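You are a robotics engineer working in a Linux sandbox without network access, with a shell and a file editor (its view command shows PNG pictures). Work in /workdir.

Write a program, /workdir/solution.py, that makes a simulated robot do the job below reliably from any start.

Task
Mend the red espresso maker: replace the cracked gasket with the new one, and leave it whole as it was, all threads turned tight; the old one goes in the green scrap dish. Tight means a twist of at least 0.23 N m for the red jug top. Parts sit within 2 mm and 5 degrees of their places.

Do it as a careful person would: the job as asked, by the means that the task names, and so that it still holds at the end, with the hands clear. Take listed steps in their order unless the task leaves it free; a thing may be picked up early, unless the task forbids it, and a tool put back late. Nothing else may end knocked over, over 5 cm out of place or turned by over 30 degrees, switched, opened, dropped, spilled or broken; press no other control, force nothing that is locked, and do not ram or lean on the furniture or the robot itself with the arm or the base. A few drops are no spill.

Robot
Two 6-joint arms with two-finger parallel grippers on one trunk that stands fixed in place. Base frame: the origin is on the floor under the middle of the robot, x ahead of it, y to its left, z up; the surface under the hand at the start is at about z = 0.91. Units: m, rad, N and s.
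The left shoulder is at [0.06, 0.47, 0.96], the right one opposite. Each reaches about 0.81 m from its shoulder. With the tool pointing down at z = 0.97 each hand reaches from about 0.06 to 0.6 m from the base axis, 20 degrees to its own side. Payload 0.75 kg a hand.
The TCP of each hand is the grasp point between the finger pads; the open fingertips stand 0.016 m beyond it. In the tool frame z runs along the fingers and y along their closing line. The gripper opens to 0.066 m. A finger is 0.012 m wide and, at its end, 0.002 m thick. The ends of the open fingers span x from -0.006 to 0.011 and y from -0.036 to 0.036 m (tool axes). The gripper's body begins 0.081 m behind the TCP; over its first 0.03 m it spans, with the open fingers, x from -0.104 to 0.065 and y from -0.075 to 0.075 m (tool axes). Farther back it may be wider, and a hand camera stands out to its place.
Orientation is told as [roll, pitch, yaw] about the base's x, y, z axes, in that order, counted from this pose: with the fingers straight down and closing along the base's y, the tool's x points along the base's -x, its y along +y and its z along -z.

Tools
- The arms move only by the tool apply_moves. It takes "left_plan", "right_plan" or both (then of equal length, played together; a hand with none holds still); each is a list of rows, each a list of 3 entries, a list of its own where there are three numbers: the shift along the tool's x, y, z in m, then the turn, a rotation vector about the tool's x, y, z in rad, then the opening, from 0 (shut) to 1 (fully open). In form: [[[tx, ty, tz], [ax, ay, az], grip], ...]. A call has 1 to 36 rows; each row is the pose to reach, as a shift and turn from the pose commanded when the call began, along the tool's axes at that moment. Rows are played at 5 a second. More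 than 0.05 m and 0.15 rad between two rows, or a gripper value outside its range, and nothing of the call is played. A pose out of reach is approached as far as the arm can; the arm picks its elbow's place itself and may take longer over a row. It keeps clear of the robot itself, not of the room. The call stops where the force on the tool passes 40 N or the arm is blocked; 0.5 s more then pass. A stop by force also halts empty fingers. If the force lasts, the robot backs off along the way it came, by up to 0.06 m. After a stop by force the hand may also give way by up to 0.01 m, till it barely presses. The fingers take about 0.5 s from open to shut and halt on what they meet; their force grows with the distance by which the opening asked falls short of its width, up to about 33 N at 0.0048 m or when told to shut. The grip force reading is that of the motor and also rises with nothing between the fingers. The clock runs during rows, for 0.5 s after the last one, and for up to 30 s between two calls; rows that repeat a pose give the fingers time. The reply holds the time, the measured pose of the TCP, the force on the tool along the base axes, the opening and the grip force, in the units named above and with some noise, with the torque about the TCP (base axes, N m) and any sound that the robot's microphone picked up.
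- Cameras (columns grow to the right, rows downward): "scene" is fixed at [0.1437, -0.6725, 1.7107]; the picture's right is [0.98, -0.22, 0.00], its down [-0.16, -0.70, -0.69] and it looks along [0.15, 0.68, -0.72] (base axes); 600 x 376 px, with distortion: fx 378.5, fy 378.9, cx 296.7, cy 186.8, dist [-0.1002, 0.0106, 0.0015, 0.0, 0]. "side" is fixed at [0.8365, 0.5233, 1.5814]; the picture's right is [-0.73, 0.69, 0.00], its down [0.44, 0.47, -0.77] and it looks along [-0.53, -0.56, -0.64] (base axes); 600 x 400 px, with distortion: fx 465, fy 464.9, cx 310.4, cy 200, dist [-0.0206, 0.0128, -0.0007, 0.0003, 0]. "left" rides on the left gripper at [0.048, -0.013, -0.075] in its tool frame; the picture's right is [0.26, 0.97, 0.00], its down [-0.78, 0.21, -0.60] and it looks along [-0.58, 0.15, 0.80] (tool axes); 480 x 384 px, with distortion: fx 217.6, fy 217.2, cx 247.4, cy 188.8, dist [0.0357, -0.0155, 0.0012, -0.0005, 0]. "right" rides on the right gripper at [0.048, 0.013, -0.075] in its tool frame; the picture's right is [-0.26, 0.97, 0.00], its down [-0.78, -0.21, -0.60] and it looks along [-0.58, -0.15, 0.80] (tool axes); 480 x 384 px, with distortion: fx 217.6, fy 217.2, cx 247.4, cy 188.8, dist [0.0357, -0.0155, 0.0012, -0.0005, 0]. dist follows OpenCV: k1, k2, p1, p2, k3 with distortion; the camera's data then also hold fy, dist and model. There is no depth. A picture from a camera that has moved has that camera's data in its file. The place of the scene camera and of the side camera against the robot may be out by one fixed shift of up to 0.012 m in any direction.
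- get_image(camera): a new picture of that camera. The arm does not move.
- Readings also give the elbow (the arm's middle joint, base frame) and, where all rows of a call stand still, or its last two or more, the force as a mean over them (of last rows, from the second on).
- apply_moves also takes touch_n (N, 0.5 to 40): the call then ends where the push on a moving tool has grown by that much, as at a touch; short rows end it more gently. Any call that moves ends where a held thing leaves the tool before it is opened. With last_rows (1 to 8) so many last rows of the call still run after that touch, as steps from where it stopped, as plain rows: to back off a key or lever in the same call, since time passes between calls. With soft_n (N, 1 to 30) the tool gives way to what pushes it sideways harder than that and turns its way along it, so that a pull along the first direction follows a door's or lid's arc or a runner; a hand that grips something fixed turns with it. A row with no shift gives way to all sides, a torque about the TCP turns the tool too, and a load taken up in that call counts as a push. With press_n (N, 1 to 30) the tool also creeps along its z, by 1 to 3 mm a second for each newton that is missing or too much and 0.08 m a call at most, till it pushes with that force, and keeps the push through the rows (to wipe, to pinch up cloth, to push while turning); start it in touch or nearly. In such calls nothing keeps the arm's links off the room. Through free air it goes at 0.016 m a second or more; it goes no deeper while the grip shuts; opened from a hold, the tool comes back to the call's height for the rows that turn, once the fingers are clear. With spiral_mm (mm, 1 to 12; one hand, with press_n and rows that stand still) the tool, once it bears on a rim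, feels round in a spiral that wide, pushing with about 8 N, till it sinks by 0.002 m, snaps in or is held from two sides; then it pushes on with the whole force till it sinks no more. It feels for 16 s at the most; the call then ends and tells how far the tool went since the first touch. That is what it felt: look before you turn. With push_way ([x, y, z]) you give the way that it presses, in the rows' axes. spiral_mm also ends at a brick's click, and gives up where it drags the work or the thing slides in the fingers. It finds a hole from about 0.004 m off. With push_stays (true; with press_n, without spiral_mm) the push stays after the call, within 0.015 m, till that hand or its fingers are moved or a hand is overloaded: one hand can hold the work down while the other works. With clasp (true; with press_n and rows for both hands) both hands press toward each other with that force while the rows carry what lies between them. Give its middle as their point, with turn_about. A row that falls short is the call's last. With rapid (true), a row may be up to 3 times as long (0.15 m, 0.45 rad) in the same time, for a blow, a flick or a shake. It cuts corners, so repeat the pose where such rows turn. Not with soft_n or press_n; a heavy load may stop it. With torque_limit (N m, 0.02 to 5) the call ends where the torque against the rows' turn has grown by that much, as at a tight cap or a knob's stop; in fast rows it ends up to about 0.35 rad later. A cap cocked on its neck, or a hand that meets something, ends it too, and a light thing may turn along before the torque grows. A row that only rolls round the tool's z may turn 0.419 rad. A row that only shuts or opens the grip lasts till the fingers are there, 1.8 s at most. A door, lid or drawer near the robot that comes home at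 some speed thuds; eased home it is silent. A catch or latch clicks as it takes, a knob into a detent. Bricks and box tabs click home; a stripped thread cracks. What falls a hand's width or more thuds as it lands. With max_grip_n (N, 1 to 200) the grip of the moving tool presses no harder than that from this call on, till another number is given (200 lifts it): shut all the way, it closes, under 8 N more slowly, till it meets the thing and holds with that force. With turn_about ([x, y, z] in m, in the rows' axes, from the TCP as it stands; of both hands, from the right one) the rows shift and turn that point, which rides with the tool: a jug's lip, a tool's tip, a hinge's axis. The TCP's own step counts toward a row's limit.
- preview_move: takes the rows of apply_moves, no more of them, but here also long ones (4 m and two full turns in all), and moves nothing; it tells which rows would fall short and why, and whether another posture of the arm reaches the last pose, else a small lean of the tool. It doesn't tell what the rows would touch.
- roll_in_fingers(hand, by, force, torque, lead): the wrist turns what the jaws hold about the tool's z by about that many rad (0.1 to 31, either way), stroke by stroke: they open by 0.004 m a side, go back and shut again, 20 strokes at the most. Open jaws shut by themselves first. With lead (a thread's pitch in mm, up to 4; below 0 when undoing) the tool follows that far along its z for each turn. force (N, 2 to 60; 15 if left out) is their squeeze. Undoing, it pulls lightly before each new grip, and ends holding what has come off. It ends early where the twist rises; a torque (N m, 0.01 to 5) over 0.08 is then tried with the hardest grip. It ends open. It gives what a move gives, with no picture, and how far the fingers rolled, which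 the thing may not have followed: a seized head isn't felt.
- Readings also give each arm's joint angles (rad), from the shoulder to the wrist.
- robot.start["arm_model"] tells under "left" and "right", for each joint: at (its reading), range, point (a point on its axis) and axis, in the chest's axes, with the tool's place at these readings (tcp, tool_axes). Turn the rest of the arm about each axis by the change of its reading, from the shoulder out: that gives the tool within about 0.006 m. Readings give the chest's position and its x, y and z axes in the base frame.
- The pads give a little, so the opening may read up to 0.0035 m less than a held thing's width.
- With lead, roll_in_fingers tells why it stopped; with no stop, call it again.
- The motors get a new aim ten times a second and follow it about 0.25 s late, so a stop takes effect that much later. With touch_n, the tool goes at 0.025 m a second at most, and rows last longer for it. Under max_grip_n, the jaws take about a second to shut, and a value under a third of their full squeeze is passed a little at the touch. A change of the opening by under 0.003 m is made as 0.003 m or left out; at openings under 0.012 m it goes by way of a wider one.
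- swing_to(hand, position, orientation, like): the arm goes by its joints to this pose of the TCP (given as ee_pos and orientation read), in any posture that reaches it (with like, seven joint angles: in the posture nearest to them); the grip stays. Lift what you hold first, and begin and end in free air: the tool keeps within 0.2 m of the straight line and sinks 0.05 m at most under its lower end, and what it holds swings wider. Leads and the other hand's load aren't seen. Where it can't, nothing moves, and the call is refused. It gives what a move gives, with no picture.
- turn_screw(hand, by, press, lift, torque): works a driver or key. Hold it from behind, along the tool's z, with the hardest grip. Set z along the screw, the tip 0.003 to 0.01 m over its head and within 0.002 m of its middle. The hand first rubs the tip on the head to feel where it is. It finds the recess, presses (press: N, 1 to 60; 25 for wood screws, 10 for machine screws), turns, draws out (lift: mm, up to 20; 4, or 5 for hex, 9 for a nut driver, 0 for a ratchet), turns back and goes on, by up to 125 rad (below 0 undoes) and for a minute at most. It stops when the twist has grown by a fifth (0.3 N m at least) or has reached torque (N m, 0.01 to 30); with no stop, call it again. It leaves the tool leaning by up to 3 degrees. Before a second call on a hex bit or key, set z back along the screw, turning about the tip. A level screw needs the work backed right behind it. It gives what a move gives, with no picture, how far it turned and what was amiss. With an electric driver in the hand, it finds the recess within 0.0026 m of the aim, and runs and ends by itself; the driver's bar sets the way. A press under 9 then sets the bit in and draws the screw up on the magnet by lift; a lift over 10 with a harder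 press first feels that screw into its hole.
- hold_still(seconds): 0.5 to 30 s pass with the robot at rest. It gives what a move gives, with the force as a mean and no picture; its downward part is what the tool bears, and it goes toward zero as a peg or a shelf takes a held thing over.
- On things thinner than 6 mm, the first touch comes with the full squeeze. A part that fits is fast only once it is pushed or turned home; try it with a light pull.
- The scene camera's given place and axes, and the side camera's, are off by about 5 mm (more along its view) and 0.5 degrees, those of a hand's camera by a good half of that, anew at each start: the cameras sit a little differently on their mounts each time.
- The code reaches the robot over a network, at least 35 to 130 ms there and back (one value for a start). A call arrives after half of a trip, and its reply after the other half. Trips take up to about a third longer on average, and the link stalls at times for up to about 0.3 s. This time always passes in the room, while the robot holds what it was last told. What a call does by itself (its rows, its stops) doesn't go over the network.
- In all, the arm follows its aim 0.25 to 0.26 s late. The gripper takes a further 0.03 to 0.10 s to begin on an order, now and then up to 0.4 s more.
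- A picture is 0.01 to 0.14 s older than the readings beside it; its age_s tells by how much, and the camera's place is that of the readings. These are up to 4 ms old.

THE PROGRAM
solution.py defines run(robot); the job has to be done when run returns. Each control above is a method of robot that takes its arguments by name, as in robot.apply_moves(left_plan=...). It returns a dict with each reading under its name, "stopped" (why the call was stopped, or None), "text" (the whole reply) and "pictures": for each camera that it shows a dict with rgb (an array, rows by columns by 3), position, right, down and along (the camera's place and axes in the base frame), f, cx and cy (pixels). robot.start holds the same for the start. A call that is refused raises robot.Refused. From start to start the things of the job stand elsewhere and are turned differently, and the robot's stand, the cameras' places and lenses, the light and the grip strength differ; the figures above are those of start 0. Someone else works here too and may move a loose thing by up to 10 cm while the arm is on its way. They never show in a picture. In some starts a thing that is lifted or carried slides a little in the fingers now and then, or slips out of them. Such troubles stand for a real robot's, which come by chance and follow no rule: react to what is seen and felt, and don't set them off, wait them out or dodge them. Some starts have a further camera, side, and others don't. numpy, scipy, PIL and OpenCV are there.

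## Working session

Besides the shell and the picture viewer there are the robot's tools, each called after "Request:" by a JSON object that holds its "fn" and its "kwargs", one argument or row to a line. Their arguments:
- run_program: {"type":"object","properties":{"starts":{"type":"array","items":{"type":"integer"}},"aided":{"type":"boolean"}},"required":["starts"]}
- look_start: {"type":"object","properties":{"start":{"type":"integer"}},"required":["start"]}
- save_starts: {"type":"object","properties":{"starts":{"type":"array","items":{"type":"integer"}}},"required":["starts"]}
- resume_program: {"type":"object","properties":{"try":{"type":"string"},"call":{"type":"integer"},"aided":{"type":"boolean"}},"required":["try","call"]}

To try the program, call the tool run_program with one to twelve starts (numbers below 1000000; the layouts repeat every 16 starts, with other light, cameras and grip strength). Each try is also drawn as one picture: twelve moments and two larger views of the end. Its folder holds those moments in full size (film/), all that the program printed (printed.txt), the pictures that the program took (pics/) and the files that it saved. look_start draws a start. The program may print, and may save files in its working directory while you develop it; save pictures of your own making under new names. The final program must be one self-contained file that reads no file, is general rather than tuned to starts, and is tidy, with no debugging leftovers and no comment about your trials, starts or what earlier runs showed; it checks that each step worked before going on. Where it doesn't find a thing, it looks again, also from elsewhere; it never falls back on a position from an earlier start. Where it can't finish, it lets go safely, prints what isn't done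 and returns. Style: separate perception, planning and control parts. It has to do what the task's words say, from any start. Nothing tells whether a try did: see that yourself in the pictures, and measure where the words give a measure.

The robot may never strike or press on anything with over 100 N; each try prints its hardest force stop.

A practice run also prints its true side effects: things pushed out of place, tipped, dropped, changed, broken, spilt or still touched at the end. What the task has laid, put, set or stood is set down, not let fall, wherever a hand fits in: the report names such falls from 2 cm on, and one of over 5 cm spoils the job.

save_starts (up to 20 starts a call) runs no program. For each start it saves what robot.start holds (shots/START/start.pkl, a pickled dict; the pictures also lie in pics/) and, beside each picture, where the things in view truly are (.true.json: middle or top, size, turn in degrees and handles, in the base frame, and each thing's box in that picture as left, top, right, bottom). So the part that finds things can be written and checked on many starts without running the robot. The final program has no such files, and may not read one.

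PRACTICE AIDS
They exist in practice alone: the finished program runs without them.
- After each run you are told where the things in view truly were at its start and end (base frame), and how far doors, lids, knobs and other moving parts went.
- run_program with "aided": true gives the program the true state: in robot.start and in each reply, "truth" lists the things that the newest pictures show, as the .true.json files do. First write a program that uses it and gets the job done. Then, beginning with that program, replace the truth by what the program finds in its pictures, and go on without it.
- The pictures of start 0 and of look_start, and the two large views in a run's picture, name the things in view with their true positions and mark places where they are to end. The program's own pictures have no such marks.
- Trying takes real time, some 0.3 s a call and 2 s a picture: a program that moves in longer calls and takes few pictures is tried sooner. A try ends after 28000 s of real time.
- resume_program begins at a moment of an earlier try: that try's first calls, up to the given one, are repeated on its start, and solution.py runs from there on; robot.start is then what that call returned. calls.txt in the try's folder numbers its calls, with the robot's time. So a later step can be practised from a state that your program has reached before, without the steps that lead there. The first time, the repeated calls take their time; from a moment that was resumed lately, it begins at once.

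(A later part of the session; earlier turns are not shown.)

```bash
cd /workdir; cat src/h_job.py
```

```text
# ----------------------------------------------------------------------------
# Control: the job
# ----------------------------------------------------------------------------

HOLD_SLACK = np.array([0.0007, 0.0007, 0.001, 0.015, 0.015, 0.02])
HOLD_WIDTHS = (0.0595, 0.0642)
CRANK_SLACK = np.array([0.0015, 0.001, 0.0015, 0.015, 0.015, 0.03])
TIGHT_TORQUE = 0.55
LOOSENING_TORQUE = 1.6
LONGEST_STROKE = 5.2
OVERTURN = 0.6
SNUG = math.radians(50)
FIRST_CRANK = math.radians(125)


class Job:
    def __init__(self, robot):
        self.link, self.world = Link(robot), World()
        self.hands = Hands(self.link, self.world)
        self.arms, self.planner = self.hands.arms, self.hands.planner
        self.setup = None

    def steps(self):
        return [("find the things", self.survey),
                ("take the jug off", self.take_jug_off),
                ("lay the filter plate aside", self.park_plate),
                ("put the cracked gasket in the dish", self.scrap_gasket),
                ("fit the new gasket", lambda: self.fit("new gasket")),
                ("put the filter plate back", lambda: self.fit("plate")),
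                ("put the jug back", self.fit_jug),
                ("screw the jug tight", self.tighten),
                ("stand the pot where it stood", self.restore)]

    # Finding the things

    def survey(self):
        world = self.world
        if not world.counter.views:
            self.map_counter()
        self.discover("jug")
        self.scale_map()
        for name in BLOCKS:
            self.discover(name)
        world.note("new gasket", lying("new gasket", world.places["box"].p, FLOORS["box"]))
        world.chart()

    def map_counter(self):
        counter = self.world.counter
        counter.add(View("scene", self.link.robot.start["pictures"]["scene"]))
        for arm in self.arms.values():
            views = []
            for pose in lookouts(arm.hand):
                arm.swing(arm.chain.posture(pose))
                views.append(arm.look())
                if views[-1].located:
                    counter.add(views[-1])
            arm.mount = fit_mount(arm.nominal_mount, views) or arm.mount
            for view in views:
                view.mount = arm.mount
        counter.adjust()
        self._relearn()

    def discover(self, name):
        """Finds a thing in the pictures so far, or else in more pictures from other places."""
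        further = [(hand, pose) for hand in HANDS for pose in lookouts(hand, FURTHER_LOOKOUTS)]
        while not self.world.discover(name):
            if not further:
                raise Trouble(f"the {name} is not to be found")
            hand, pose = further.pop(0)
            arm = self.hands.alone(hand)
            self.hands.travel(arm, arm.chain.leaned(pose))
            view = arm.look()
            if view.located:
                self.world.counter.add(view)

    def scale_map(self):
        """Takes the map's scale from the jug's known size in a close view."""
        world = self.world
        for roll in (0.0, 0.5, -0.5, 1.0):
            jug = world.jug_on(world.places["boiler"])
            arm = self.hands.alone(self.planner.nearest_hand(jug.p))
            self.hands.travel(arm, arm.chain.leaned(above(arm.chain, jug.p, 0.185, roll)))
            view = arm.look()
            seen, size, share = fit_edges(view, jug, [0.03, 0.03, 0, 0, 0, 0], jug_edges, (25, 15, 8, 4, 3), True)
            say("size", size, share)
            if view.located and share > 0.6 and apart(seen, jug) < 0.02:
                world.counter.add(view)
                world.counter.rescale(seen.p, 1 / size)
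                self._relearn()
                world.note("jug", handle_yaw(view, seen))
                return
            world.note("jug", find_jug(view, jug) or jug)
        raise Trouble("the red espresso maker can't be seen from near")

    def _relearn(self):
        for arm in self.arms.values():
            arm.forget()
            for view in self.world.counter.views:
                if view.camera == arm.hand:
                    arm.learn(view)

    # Two hands at the pot

    def arrange(self):
        """Stands the pot so that both hands can work at it."""
        world, boiler = self.world, self.world.places["boiler"]
        self.setup = setup = self.planner.setup()
        say("setup", setup.worker, setup.boiler, math.degrees(setup.way))
        if apart(boiler, setup.boiler) > 0.002 or abs(wrapped(boiler.yaw - setup.boiler.yaw)) > 0.02:
            self.hands.bring("jug", [world.jug_on(setup.boiler)], keep_turn=True)
        if apart(world.places["boiler"], setup.boiler) > 0.012:
            raise Setback("the pot does not stand where it was put")

    @contextmanager
    def boiler_held(self):
        """The helper grips the boiler's waist from the side, and presses it on the counter."""
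        world, arm, way = self.world, self.arms[self.setup.helper], self.setup.way
        self.hands.travel(arm, holder_pose(world.places["boiler"], way, WATCH_BACK), FULL_OPENING)
        reached = WATCH_BACK
        try:
            for back, ease in ((0.06, 4), (0.04, 2), (0.018, 1), (0.0, 1)):
                if not world.align(arm.look()):
                    raise Missing("jug")
                goal, reached = holder_pose(world.places["boiler"], way, back), back
                arm.move(goal, 0.003 + back / 5)
                arm.settle(goal, ease * HOLD_SLACK)
            world.touched()
            say("holder", arm.shut())
            if not HOLD_WIDTHS[0] < arm.opening < HOLD_WIDTHS[1]:
                raise Setback("the fingers did not close on the boiler's waist")
            arm.relax(rows=3, press=13)
            yield
        finally:
            arm.open()
            arm.follow([holder_pose(world.places["boiler"], way, back) for back in np.arange(reached, WATCH_BACK + 0.001, 0.008)])

    def crank(self, sense, span, limit):
        """Turns the held pot's jug with the worker's open hand, till the torque passes a limit. Gives the last torque."""
        world, hands, arm = self.world, self.hands, self.arms[self.setup.worker]
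        jug = world.places["jug"]
        span = min(span, HANDLE_SWEEP - sense * wrapped(jug.yaw - self.setup.way))
        span, spanner = best_spanner(arm.chain, jug, sense, span)
        hands.travel(arm, arm.chain.leaned(spanner.pose(jug, 0, SPANNER_SLACK, 0.05)), FULL_OPENING)
        angle, torque = 0.0, 0.0
        try:
            for up in (0.022, 0.0):
                jug = hands.confirm(arm, "jug")
                goal = spanner.pose(jug, 0, SPANNER_SLACK, up)
                arm.move(goal, 0.005 + up / 4)
                arm.settle(goal, CRANK_SLACK)
            arm.move(spanner.pose(jug), twist=0.04)
            while angle < span - 0.01 and torque < limit:
                step = (0.04 if torque > 0.25 else 0.1) if sense < 0 else (0.12 if angle < 0.4 else 0.3)
                step = min(step, span - angle)
                if arm.follow([spanner.pose(jug, angle + step * share) for share in (0.25, 0.5, 0.75, 1)]):
                    raise Setback("the hand was stopped at the jug's handle")
                angle, torque = angle + step, arm.wrist_torque
                say("crank", angle, torque, self.hands.other(arm).opening, truth("jug"), truth("boiler"))
        finally:
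            angle = max(0.0, angle + sense * wrapped(arm.pose.yaw - spanner.pose(jug, angle).yaw))
            world.turn_jug(sense * angle)
            up = max(0.0, arm.pose.height - spanner.pose(jug).height - 0.002)
            arm.move(spanner.pose(jug, angle, SPANNER_SLACK, up), twist=0.05)
            arm.move(arm.chain.leaned(arm.pose.shifted(UP * (0.04 - up))), 0.008)
        return torque

    def twirl(self, arm, angle):
        """Turns the jug by its knob in one stroke, and keeps hold of it."""
        jug = self.world.places["jug"]
        spin = bearing(jug.p - arm.chain.shoulder) - angle / 2 - jug.yaw
        self.hands.take(arm, "jug", Pose([0, 0, 0]).spun(spin) @ grip_on("jug", arm.hand, 0))
        before = arm.pose.height
        arm.screw(angle, SEATS["jug"] * angle / THREAD, 22 if angle > 0 else 14)
        say("twirl", angle, arm.wrist_torque, arm.pose.height - before)
        self.world.turn_jug(angle)

    def read_valve(self, arm):
        for pose in valve_lookouts(arm.chain, self.world.places["boiler"]):
            self.hands.travel(arm, pose)
            view = arm.look()
            if (self.world.twist is None or self.world.recheck("jug", view)) and self.world.read_valve(view):
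                say("valve", self.world.places["boiler"], self.world.twist and math.degrees(self.world.twist))
                return
        raise Trouble("the boiler's valve is not to be found")

    def loosen(self):
        self.arrange()
        with self.boiler_held():
            torque = self.crank(1, CRANK_SPAN, LOOSENING_TORQUE)
        if torque > LOOSENING_TORQUE:
            raise Setback("the jug does not come loose")

    def take_jug_off(self):
        """Screws the jug off by its knob, while the helper watches whether the boiler stays behind; then stands it aside."""
        world, hands = self.world, self.hands
        if world.twist is None:
            return
        if world.twist < SNUG:
            self.loosen()
        if apart(world.places["boiler"], self.setup.boiler) > 0.02:
            self.arrange()
        worker, helper = self.arms[self.setup.worker], self.arms[self.setup.helper]
        hands.travel(helper, holder_pose(world.places["boiler"], self.setup.way, WATCH_BACK))
        if THREAD + OVERTURN - world.twist > LONGEST_STROKE:
            self.twirl(worker, (THREAD + OVERTURN - world.twist) / 2)
            hands.let_go(worker, "jug")
        self.twirl(worker, max(OVERTURN, THREAD + OVERTURN - world.twist))
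        worker.relax()
        standing = worker.pose
        hands.held = hands.held._replace(grip=world.places["jug"].inverse() @ standing)
        worker.rise(0.019, 0.003)
        if not shows_old_gasket(helper.look(), world.places["boiler"]):
            worker.move(standing.shifted(UP * -0.002), 0.003)
            hands.let_go(worker, "jug")
            self.read_valve(worker)
            if world.twist < FIRST_CRANK - 0.3:
                self.loosen()
            raise Setback("the jug does not come off")
        world.opened()
        hands.retire(helper)
        hands.deliver(self.planner.jug_stand(hands.held))

    # The parts

    def park_plate(self):
        world = self.world
        if world.off_seat("plate") < 0.06:
            self.hands.bring("plate", self.planner.parking("plate", self.planner.nearest_hand(world.places["boiler"].p)))

    def scrap_gasket(self):
        world, name = self.world, "old gasket"
        if world.off_seat(name) < 0.005:
            self.hands.unseat(name)
        if not world.in_dish(name):
            self.hands.bring(name, [lying(name, world.places["dish"].p, FLOORS["dish"])], "dish")
        if not world.in_dish(name):
            raise Setback("the cracked gasket does not lie in the dish")

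    def fit(self, name):
        """Lays a flat part in its seat on the boiler."""
        world = self.world
        if world.off_seat(name) > 0.004:
            self.hands.bring(name, [world.seat(name)], "boiler")
        if world.off_seat(name) < 0.004 and (name == "plate" or not world.seated(name)):
            self.centre(name)
        if not world.seated(name):
            raise Setback(f"the {name} does not lie in its seat")

    def centre(self, name):
        """Lines a part up with the boiler's neck, by closing the fingers lightly on both, twice crosswise."""
        world, hands = self.world, self.hands
        arm = hands.alone(self.planner.nearest_hand(world.places["boiler"].p))
        for roll in (-math.pi / 4, math.pi / 4):
            hands.travel(arm, above(arm.chain, world.places["boiler"].p, 0.075, roll), FULL_OPENING)
            middle = (hands.confirm(arm, name).p + world.places["boiler"].p) / 2
            goal = above(arm.chain, middle, 0.0555, roll)
            arm.settle(goal.shifted(UP * 0.014), 3 * HOLD_SLACK)
            arm.move(goal, 0.004)
            arm.settle(goal, np.array([0.0015, 0.0007, 0.0012, 0.01, 0.02, 0.1]))
            say("centre", arm.shut(5))
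            arm.open()
            arm.rise(0.02)
        hands.confirm(arm, name)

    def fit_jug(self):
        world = self.world
        if world.twist is None:
            self.read_valve(self.hands.alone(self.planner.nearest_hand(world.places["boiler"].p)))
            self.hands.bring("jug", [world.seat("jug").spun(THREAD)], "boiler", keep_turn=True)

    def spin_down(self):
        """Screws the jug down by its knob, till it is snug or the boiler turns along."""
        world, hands = self.world, self.hands
        arm = hands.alone(self.planner.nearest_hand(world.places["jug"].p))
        for _ in range(3):
            before = world.twist
            strokes = math.ceil((before - SNUG) / LONGEST_STROKE) if before > FIRST_CRANK else 0
            for _ in range(strokes):
                self.twirl(arm, (SNUG - before) / strokes)
                hands.let_go(arm, "jug")
            self.read_valve(arm)
            if world.twist < FIRST_CRANK or abs(before - world.twist) < 0.5:
                return

    def tighten(self):
        self.spin_down()
        self.arrange()
        with self.boiler_held():
            torque = self.crank(-1, math.inf, TIGHT_TORQUE)
        if torque < TIGHT_TORQUE:
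            raise Setback("the jug does not get tight")
        height = self.hands.inspect(self.arms[self.setup.worker], "jug").height
        say("tight", torque, math.degrees(self.world.twist), height)
        if height > 0.003:
            raise Trouble("the jug jams high on its thread")

    def restore(self):
        world = self.world
        if apart(world.places["boiler"], world.home) > 0.02 or abs(wrapped(world.places["jug"].yaw - world.home.yaw)) > 0.25:
            self.hands.bring("jug", [world.home], keep_turn=True)

    # Going through the steps

    def persist(self, step):
        """Does a step, which takes up its work again wherever a setback has left it."""
        for attempts_left in reversed(range(6)):
            try:
                return step()
            except Setback as setback:
                say("SETBACK", setback)
                self.hands.set_down()
                if not attempts_left:
                    raise
                if isinstance(setback, Missing):
                    self.hands.search(setback.name)

    def withdraw(self):
        with suppress(Trouble):
            self.hands.set_down()
        for arm in sorted(self.arms.values(), key=lambda arm: -arm.pose.height):
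            with suppress(Trouble):
                self.hands.retire(arm)


def run(robot):
    job = Job(robot)
    steps = job.steps()
    try:
        while steps:
            job.persist(steps[0][1])
            del steps[0]
    except Trouble as trouble:
        print(f"Stopped, as {trouble}. Not done: {'; '.join(what for what, _ in steps)}.")
    finally:
        job.withdraw()
```

```bash
cd /workdir; cat src/g_hands.py src/f_arm.py
```

```text
# ----------------------------------------------------------------------------
# Control: fetching things and laying them down
# ----------------------------------------------------------------------------

PINCH_SLACK = np.array([0.002, 0.001, 0.00022, 0.03, 0.02, 0.06])
PINCH_WIDTHS = (0.0033, 0.005)
LIFT_STRIDE = 0.004


class Hands:
    """Both arms, moving things about."""

    def __init__(self, link, world):
        self.world = world
        self.arms = {hand: Arm(link, hand, world.counter) for hand in HANDS}
        self.planner = Planner(world, {hand: arm.chain for hand, arm in self.arms.items()})
        self.held = None  # The carry that is under way.
        self.pinch_depth = 0.0006

    def other(self, arm):
        return self.arms[HANDS[arm.hand == "left"]]

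    # Empty hands

    def travel(self, arm, goal, opening=None):
        """Brings the empty hand through free air to a pose."""
        errors = arm.errors[:6]
        last = arm.chain.posture(goal.shifted(-arm.errors[6:]), FULL_REACH)
        if last is None:
            raise Setback(f"the {arm.hand} arm does not reach")
        for q in plan_route(arm.chain, arm.read_q() + errors, last, arm.opening, self.world.solids(), self.other(arm).balls):
            arm.swing(q - errors)
        if opening is not None and abs(arm.opening - opening) > 0.003:
            arm.open(opening)

    def retire(self, arm):
        rest = lookouts(arm.hand)[-1]
        if norm(arm.pose.p - rest.p) > 0.03:
            self.travel(arm, rest)

    def alone(self, hand):
        """The arm of a hand, with the other one out of its way."""
        self.retire(self.other(self.arms[hand]))
        return self.arms[hand]

    def search(self, name):
        """Looks from many places for a thing that is not where it was thought to be."""
        for hand, pose in self.planner.vantages(name):
            with suppress(Setback):
                arm = self.alone(hand)
                self.travel(arm, pose, FULL_OPENING)
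                if self.world.recheck(name, arm.look()):
                    return
        raise Trouble(f"the {name} is not to be found")

    def inspect(self, arm, name):
        """Looks at a thing, and gives its pose."""
        if not self.world.recheck(name, arm.look()):
            raise Missing(name)
        return as_it_lies(self.world.places[name])

    def confirm(self, arm, name):
        """Gives a thing's pose from a new look; a setback if it is not about as it was thought to be."""
        before = self.world.places[name]
        place = self.inspect(arm, name)
        step = before.step_to(place)
        if norm(step[:3]) > 0.015 or norm(step[3:5]) > 0.12 or abs(step[5]) > 0.35:
            raise Setback(f"the {name} has moved")
        return place

    # Gripping

    def approach(self, arm, name, grip):
        """Brings the open fingers to just over a thing, looking at it on the way in. Gives the tool's pose for the grip."""
        style = STYLES[name]
        self.travel(arm, (as_it_lies(self.world.places[name]) @ grip).shifted(UP * style.hover), style.opening)
        near = (self.confirm(arm, name) @ grip).shifted(UP * style.near)
        arm.move(near)
        arm.settle(near, 3 * style.slack)
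        return self.confirm(arm, name) @ grip

    def take(self, arm, name, grip):
        style = STYLES[name]
        arm.settle(self.approach(arm, name, grip), style.slack)
        self.world.touched()
        if not style.widths[0] < arm.shut(style.force) < style.widths[1]:
            self.let_go(arm, name)
            raise Setback(f"the fingers did not close rightly on the {name}")
        self.held = Carry(arm.hand, name, as_it_lies(self.world.places[name]).inverse() @ arm.pose, None)

    def let_go(self, arm, name):
        arm.open(STYLES[name].opening)
        self.held = None
        arm.move(arm.chain.leaned(arm.pose.shifted(UP * STYLES[name].hover), FULL_REACH - 0.004), 0.01)

    def unseat(self, name):
        """Frees a gasket from the funnel's lip, which leaves the fingers about a millimetre of its wall. They feel
        their way down to that, and lay the gasket askew on the lip, where it can be gripped well."""
        world, style = self.world, STYLES[name]
        hand, grip = self.planner.grip(name)
        arm = self.alone(hand)
        self.approach(arm, name, grip)
        for _ in range(8):
            if world.off_seat(name) > 0.005:
                return
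            ring = upright(*world.places[name].p[:2], SEATS[name], world.places[name].yaw)
            goal = (ring @ grip).shifted(UP * (style.depth - self.pinch_depth))
            arm.settle(goal, PINCH_SLACK, 30)
            h0 = arm.pose.outward(FINGERTIP)[2] - COUNTER
            width = arm.shut(style.force)
            say("pinch", self.pinch_depth, h0, arm.pose.outward(FINGERTIP)[2] - COUNTER, width, arm.reading("grasp_force"))
            self.pinch_depth += 0.0003 if width < 0.0046 else -0.0003
            if PINCH_WIDTHS[0] < width < PINCH_WIDTHS[1]:
                shift = world.seat(name).p - ring.p + 0.009 * unit((ring.p - goal.outward(FINGERTIP)) * [1, 1, 0])
                lifted = goal.shifted(UP * 0.0045)
                arm.follow(between(arm.pose, lifted, 0.0015, 0.1) + between(lifted, lifted.shifted(shift), 0.002, 0.1))
            arm.open(style.opening)
            arm.rise(0.008)
            self.inspect(arm, name)
        raise Setback(f"the {name} does not come off its seat")

    # Carrying

    def _load_pose(self, arm):
        return arm.pose @ self.held.grip.inverse()

    def _guard(self, arm, stopped):
        """Checks that a move has left the thing in the fingers."""
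        name = self.held.name
        if arm.opening < STYLES[name].widths[0] - 0.002:
            self.world.dropped(name, self._load_pose(arm))
            self.let_go(arm, name)
            raise Missing(name)
        if stopped:
            raise Setback(f"the arm was stopped with the {name}")

    def _regard(self, arm):
        """Looks how the thing sits in the fingers."""
        view = arm.look()
        self._guard(arm, None)
        seen = self.world.sight_held(self.held.name, view, self._load_pose(arm), arm.pose.outward(FINGERTIP))
        if seen is not None:
            self.held = self.held._replace(grip=seen.inverse() @ arm.pose)
        return view

    def _tool_for(self, arm, pose):
        """The tool's pose that puts the thing at a pose; if that is out of reach, the thing stays tilted as it is."""
        goal, load = pose @ self.held.grip, self._load_pose(arm)
        if arm.chain.posture(goal, FULL_REACH) is None:
            return arm.pose.shifted(pose.p - load.p + UP * 0.03 * math.sin(load.tilt))
        return goal

    def _carry(self, arm, target):
        """Carries the thing to just above a target. Where it has to rise, it does so gently and straight up."""
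        poses = [self._load_pose(arm)]
        path = self.planner.path(self.held._replace(target=target), levelled(poses[0]))
        if path is None:
            raise Setback(f"there is no way to carry the {self.held.name}")
        for pose in path:
            if pose.height > poses[-1].height + 0.002:
                poses += between(poses[-1], poses[-1].shifted(UP * (pose.height - poses[-1].height)), LIFT_STRIDE, 1)
            poses += between(poses[-1], pose, 0.02, 0.16)
        self._guard(arm, arm.follow([pose @ self.held.grip for pose in poses[1:]]))

    def _aim(self, arm, target, support):
        """The target, moved along with what the thing is to lie on."""
        if support is None or self.held.name == "jug":
            self._regard(arm)
            return target
        over, before = arm.pose, self.world.places[support]
        if self.held.name == "plate":
            self._guard(arm, arm.move(arm.chain.leaned(over.shifted(-0.035 * unit(over.R[:, 0] * [1, 1, 0])))))
        if not self.world.recheck(support, self._regard(arm)):
            raise Missing(support)
        shift = self.world.places[support].p - before.p
        if norm(shift) > 0.02:
            raise Setback(f"the {support} has moved")
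        if self.held.name == "plate":
            self._guard(arm, arm.move(over))
        return target.shifted(shift)

    def _lay(self, arm, target, exactly):
        """Lowers the thing to a target, and lets go."""
        name = self.held.name
        style = STYLES[name]
        near = target.shifted(UP * (style.seat_near if exactly else 0.008))
        self._guard(arm, arm.move(self._tool_for(arm, near)))
        arm.settle(self._tool_for(arm, near), 3 * style.slack)
        if exactly:
            self._regard(arm)
        if name != "jug":
            drop = style.drop if exactly else 0.002
            arm.settle(self._tool_for(arm, target.shifted(UP * drop)), SEAT_SLACK if exactly else 2 * style.slack)
        else:
            if exactly:
                arm.settle(self._tool_for(arm, near), SEAT_SLACK)
            self._stand(arm, target)
        self._guard(arm, None)
        self.let_go(arm, name)

    def _stand(self, arm, target):
        """Lowers the jug till it stands; a setback if it does so too early, or not at all."""
        self._guard(arm, arm.move(self._tool_for(arm, target.shifted(UP * -0.004)), 0.003))
        self._regard(arm)
        height = self._load_pose(arm).height - target.height
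        say("jug height", height)
        if not -0.0025 < height < 0.0035:
            raise Setback("the jug does not come to stand")

    def deliver(self, target, support=None):
        """Carries the thing that is in the hand to a target, and lays it down there. If that fails, it goes back."""
        arm, name, world = self.arms[self.held.hand], self.held.name, self.world
        origin = levelled(world.places[name])
        try:
            self._carry(arm, target)
            target = self._aim(arm, target, support)
            self._lay(arm, target, support == "boiler")
        except Setback:
            if self.held:
                self._carry(arm, origin)
                self._lay(arm, origin, False)
                world.put(name, origin)
            raise
        world.put(name, target)
        arm.open()
        self.inspect(arm, name)

    def bring(self, name, targets, support=None, keep_turn=False):
        """Brings a thing to one of the targets, the best first, by way of the other hand if need be."""
        for _ in range(3):
            carry, last_leg = self.planner.leg(name, targets, keep_turn)
            say("carry", name, carry.hand, last_leg, carry.target)
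            self.take(self.alone(carry.hand), name, carry.grip)
            self.deliver(carry.target, support if last_leg else None)
            if last_leg:
                return self.arms[carry.hand]
        raise Setback(f"the {name} does not get to its place")

    def set_down(self):
        """Lowers whatever is still in a hand till it rests on something, and lets go."""
        if self.held:
            arm, name = self.arms[self.held.hand], self.held.name
            load = self._load_pose(arm)
            for height in np.arange(load.height, lying(self.world.load(name)[-1], load.p).height - 0.005, -0.004):
                arm.move(levelled(load).shifted(UP * (height - load.height)) @ self.held.grip)
                if self._load_pose(arm).height > height + 0.005:
                    break
            self.world.put(name, self._load_pose(arm))
            self.let_go(arm, name)


# ----------------------------------------------------------------------------
# Control: one arm
# ----------------------------------------------------------------------------

class Link:
    """The robot, with its latest readings."""

    def __init__(self, robot):
        self.robot = robot
        self.readings = robot.start

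    def call(self, name, **arguments):
        try:
            reply = getattr(self.robot, name)(**arguments)
        except self.robot.Refused as refusal:
            raise Setback(f"{name} was refused: {refusal}")
        if "left_ee_pos" in reply:
            self.readings = reply
        return reply

    def view(self, camera):
        return View(camera, self.call("get_image", camera=camera)["pictures"][camera])


class Arm:
    """Moves a hand to true poses. The joints' zero errors are learned from located pictures, and the friction's
    dead band is made up for in the commands."""

    def __init__(self, link, hand, counter):
        self.link, self.hand, self.counter = link, hand, counter
        start = link.robot.start
        self.chain = Chain(start, hand)
        self.nominal_mount = self.chain.tool.inverse() @ View(hand, start["pictures"][hand]).told
        self.mount = self.nominal_mount
        self.forget()
        self.command = self.read_q()
        self.grip = min(1.0, self.opening / FULL_OPENING)
        self.stickiness = np.full((2, 6), 0.85)

    # What is known about the arm

    def reading(self, name):
        return self.link.readings[f"{self.hand}_{name}"]

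    @property
    def opening(self):
        return float(self.reading("opening"))

    def read_q(self):
        """The joint angles, whose readings come in coarse steps, refined by the reading of the tool's pose."""
        q = np.array(self.reading("joint angles"))[JOINTS]
        pose, jacobian = self.chain.jacobian(q)
        miss = pose.step_to(Pose(self.reading("ee_pos"), tool_axes(*self.reading("orientation"))))
        noise = np.diag(np.repeat([0.2, 2.5], 3) ** 2)
        return q + jacobian.T @ np.linalg.solve(jacobian @ jacobian.T + noise, miss)

    @property
    def wrist_torque(self):
        return float(STIFFNESS[5] * abs(self.read_q() - self.command)[5])

    @property
    def balls(self):
        return hand_balls(self.pose, self.opening)

    def forget(self):
        self.errors = np.zeros(9)
        self.doubt = np.diag(np.r_[0.02, 0.02, 0.03, 0.06, 0.04, 0.04, 0.008, 0.008, 0.004] ** 2)
        self.learned_at = None

    def pose_at(self, q):
        return self.chain.pose(q + self.errors[:6]).shifted(self.errors[6:])

    @property
    def pose(self):
        return self.pose_at(self.read_q())

    def q_for(self, goal, near=None):
        near = self.read_q() if near is None else near
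        q, miss = self.chain.solve(goal.shifted(-self.errors[6:]), near + self.errors[:6])
        return q - self.errors[:6], miss

    def learn(self, view):
        """Kalman step on the joints' zero errors and the arm's place in the map."""
        if self.learned_at is not None:
            moved = np.minimum(np.abs(view.q - self.learned_at), 0.3) + 0.01
            self.doubt = self.doubt + np.diag(np.r_[moved * 0.02 ** 2, [moved.max() * 0.001 ** 2] * 3])
        self.learned_at = view.q
        seen = view.pose @ self.mount.inverse()
        before = self.errors
        for _ in range(2):
            jacobian = np.c_[self.chain.jacobian(view.q + self.errors[:6])[1], np.eye(6)[:, :3]]
            miss = self.pose_at(view.q).step_to(seen) + jacobian @ (self.errors - before)
            noise = np.diag(np.repeat([0.0002, 0.001], 3) ** 2)
            gain = self.doubt @ jacobian.T @ np.linalg.inv(jacobian @ self.doubt @ jacobian.T + noise)
            self.errors = before + gain @ miss
        self.doubt = (np.eye(9) - gain @ jacobian) @ self.doubt

    def look(self):
        """A picture from this hand, located on the counter if that can be done."""
        view = self.link.view(self.hand)
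        view.q, view.opening, view.mount = self.read_q(), self.opening, self.mount
        view.pose = self.pose @ self.mount
        if self.counter.locate(view, wide=self.learned_at is None):
            self.learn(view)
        return view

    # Moves

    def sag_and_band(self, q):
        lever = self.chain.load(q)
        sag = lever * [0, 0.07, 0.027, 0, 0, 0]
        band = np.array([0.003, 0.004, 0.004, 0.004, 0.005, 0.005]) + np.abs(lever) * [0, 0.055, 0.025, 0, 0, 0]
        return sag, band

    def _rows(self, commands, grip):
        base = self.chain.pose(self.command).inverse()
        steps = [base @ self.chain.pose(q) for q in commands]
        return [[step.p.tolist(), turn_of(step.R).tolist(), float(grip)] for step in steps]

    def play(self, commands, grip=None, **options):
        """Sends joint commands as rows; tells why the call was stopped, if it was."""
        self.grip = self.grip if grip is None else grip
        for first in range(0, len(commands), 36):
            part = commands[first:first + 36]
            reply = self.link.call("apply_moves", **{f"{self.hand}_plan": self._rows(part, self.grip)}, **options)
            self.command = part[-1]
            if reply["stopped"]:
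                self.command = self.read_q()
                with suppress(Setback):
                    self.swing(self.command)
                return reply["stopped"]
        return None

    def _spaced(self, commands, stride=0.04, twist=0.12):
        """The commands with more put between them where a row would be too long."""
        spaced, last = [], self.command
        for q in commands:
            step = self.chain.pose(last).step_to(self.chain.pose(q))
            count = max(1, math.ceil(max(norm(step[:3]) / stride, norm(step[3:]) / twist, np.abs(q - last).max() / 0.3)))
            spaced += [last + (q - last) * k / count for k in range(1, count + 1)]
            last = q
        return spaced

    def _led(self, path):
        """Commands that bring the joints along a path in spite of sag and friction."""
        commands, at = [], self.read_q()
        for q in path:
            sag, band = self.sag_and_band(q)
            commands.append(q - sag + band * np.clip((q - at) / 0.003, -1, 1))
            at = np.where(np.abs(q - at) > 0.003, q, at)
        return commands

    def follow(self, poses, rest=1):
        """Goes through poses that lie close together, and stays some rows at the last one."""
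        q, path = self.read_q(), []
        for pose in poses:
            q, miss = self.q_for(pose, q)
            if miss > 0.002:
                raise Setback(f"the {self.hand} arm does not reach")
            path.append(q)
        commands = self._spaced(self._led(path))
        return self.play(commands + commands[-1:] * rest)

    def move(self, goal, stride=0.015, twist=0.1):
        return self.follow(between(self.pose, goal, stride, twist))

    def rise(self, height, stride=0.01):
        return self.move(self.pose.shifted(UP * height), stride)

    def screw(self, angle, rise, press):
        """Rolls the wrist about the vertical, while the tool presses down and rises with a thread."""
        first = self.read_q()
        last = self.q_for(self.pose.shifted(UP * rise))[0]
        last[5] += math.copysign(angle, angle * self.chain.jacobian(first)[1][5, 5])
        lead = self.chain.give(first, press) - self.sag_and_band(first)[0]
        return self.play(self._spaced([first + lead] * 2 + [last + lead] * 2))

    def swing(self, q):
        """Goes by the joints to these angles; this also fixes the commanded pose anew."""
        command = self._led([q])[0]
        pose = self.chain.pose(command)
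        orientation = Rotation.from_matrix(pose.R @ TOOL_DOWN).as_euler("xyz")
        reply = self.link.call("swing_to", hand=self.hand, position=pose.p.tolist(), orientation=orientation.tolist(),
                               like=np.insert(command, 2, 0.0).tolist())
        self.command = self.read_q() if reply["stopped"] else command
        if reply["stopped"]:
            raise Setback(f"the {self.hand} arm was stopped")

    def relax(self, grip=None, rows=1, press=0.0, **options):
        """Commands the place where the arm is, so that it neither creeps nor pushes, or only presses down."""
        q = self.read_q()
        command = q - self.sag_and_band(q)[0] + self.chain.give(q, press)
        return self.play(self._spaced([command]) + [command] * (rows - 1), grip, **options)

    def shut(self, force=200):
        self.play([self.command] * (3 if force > 30 else 6), 0.0, max_grip_n=force)
        return self.opening

    def open(self, width=FULL_OPENING):
        self.relax(width / FULL_OPENING, 4, max_grip_n=200)

    def miss(self, goal):
        """The step from the tool to a goal, along and about the goal's own axes."""
        return (self.pose.step_to(goal).reshape(2, 3) @ goal.R).ravel()

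    def settle(self, goal, slack, tries=20):
        """Fine positioning in free air, till the miss is within the slack on each of the tool's axes."""
        for attempt in range(tries):
            q, miss = self.read_q(), self.miss(goal) / slack
            if np.abs(miss).max() < 1:
                if attempt:
                    return True
                self.relax()
                continue
            effect = np.kron(np.eye(2), goal.R.T) @ self.chain.jacobian(q + self.errors[:6])[1] / slack[:, None]
            step = best_joint_step(effect, miss)
            way, driven = np.sign(step), np.flatnonzero(step)
            sag, band = self.sag_and_band(q)
            edges = (way > 0).astype(int), np.arange(6)
            rest = q + step - sag
            drive = self._spaced([rest + way * band * self.stickiness[edges]])
            if self.play(drive + drive[-1:] * 3 + [rest]):
                return False
            short = (q + step - self.read_q()) * way + 0.002 * (np.abs(self.read_q() - q) < 0.3 * np.abs(step))
            self.stickiness[edges] = np.clip(self.stickiness[edges] + 0.3 * np.isin(range(6), driven) * short / band, 0.4, 1.6)
        return False
```

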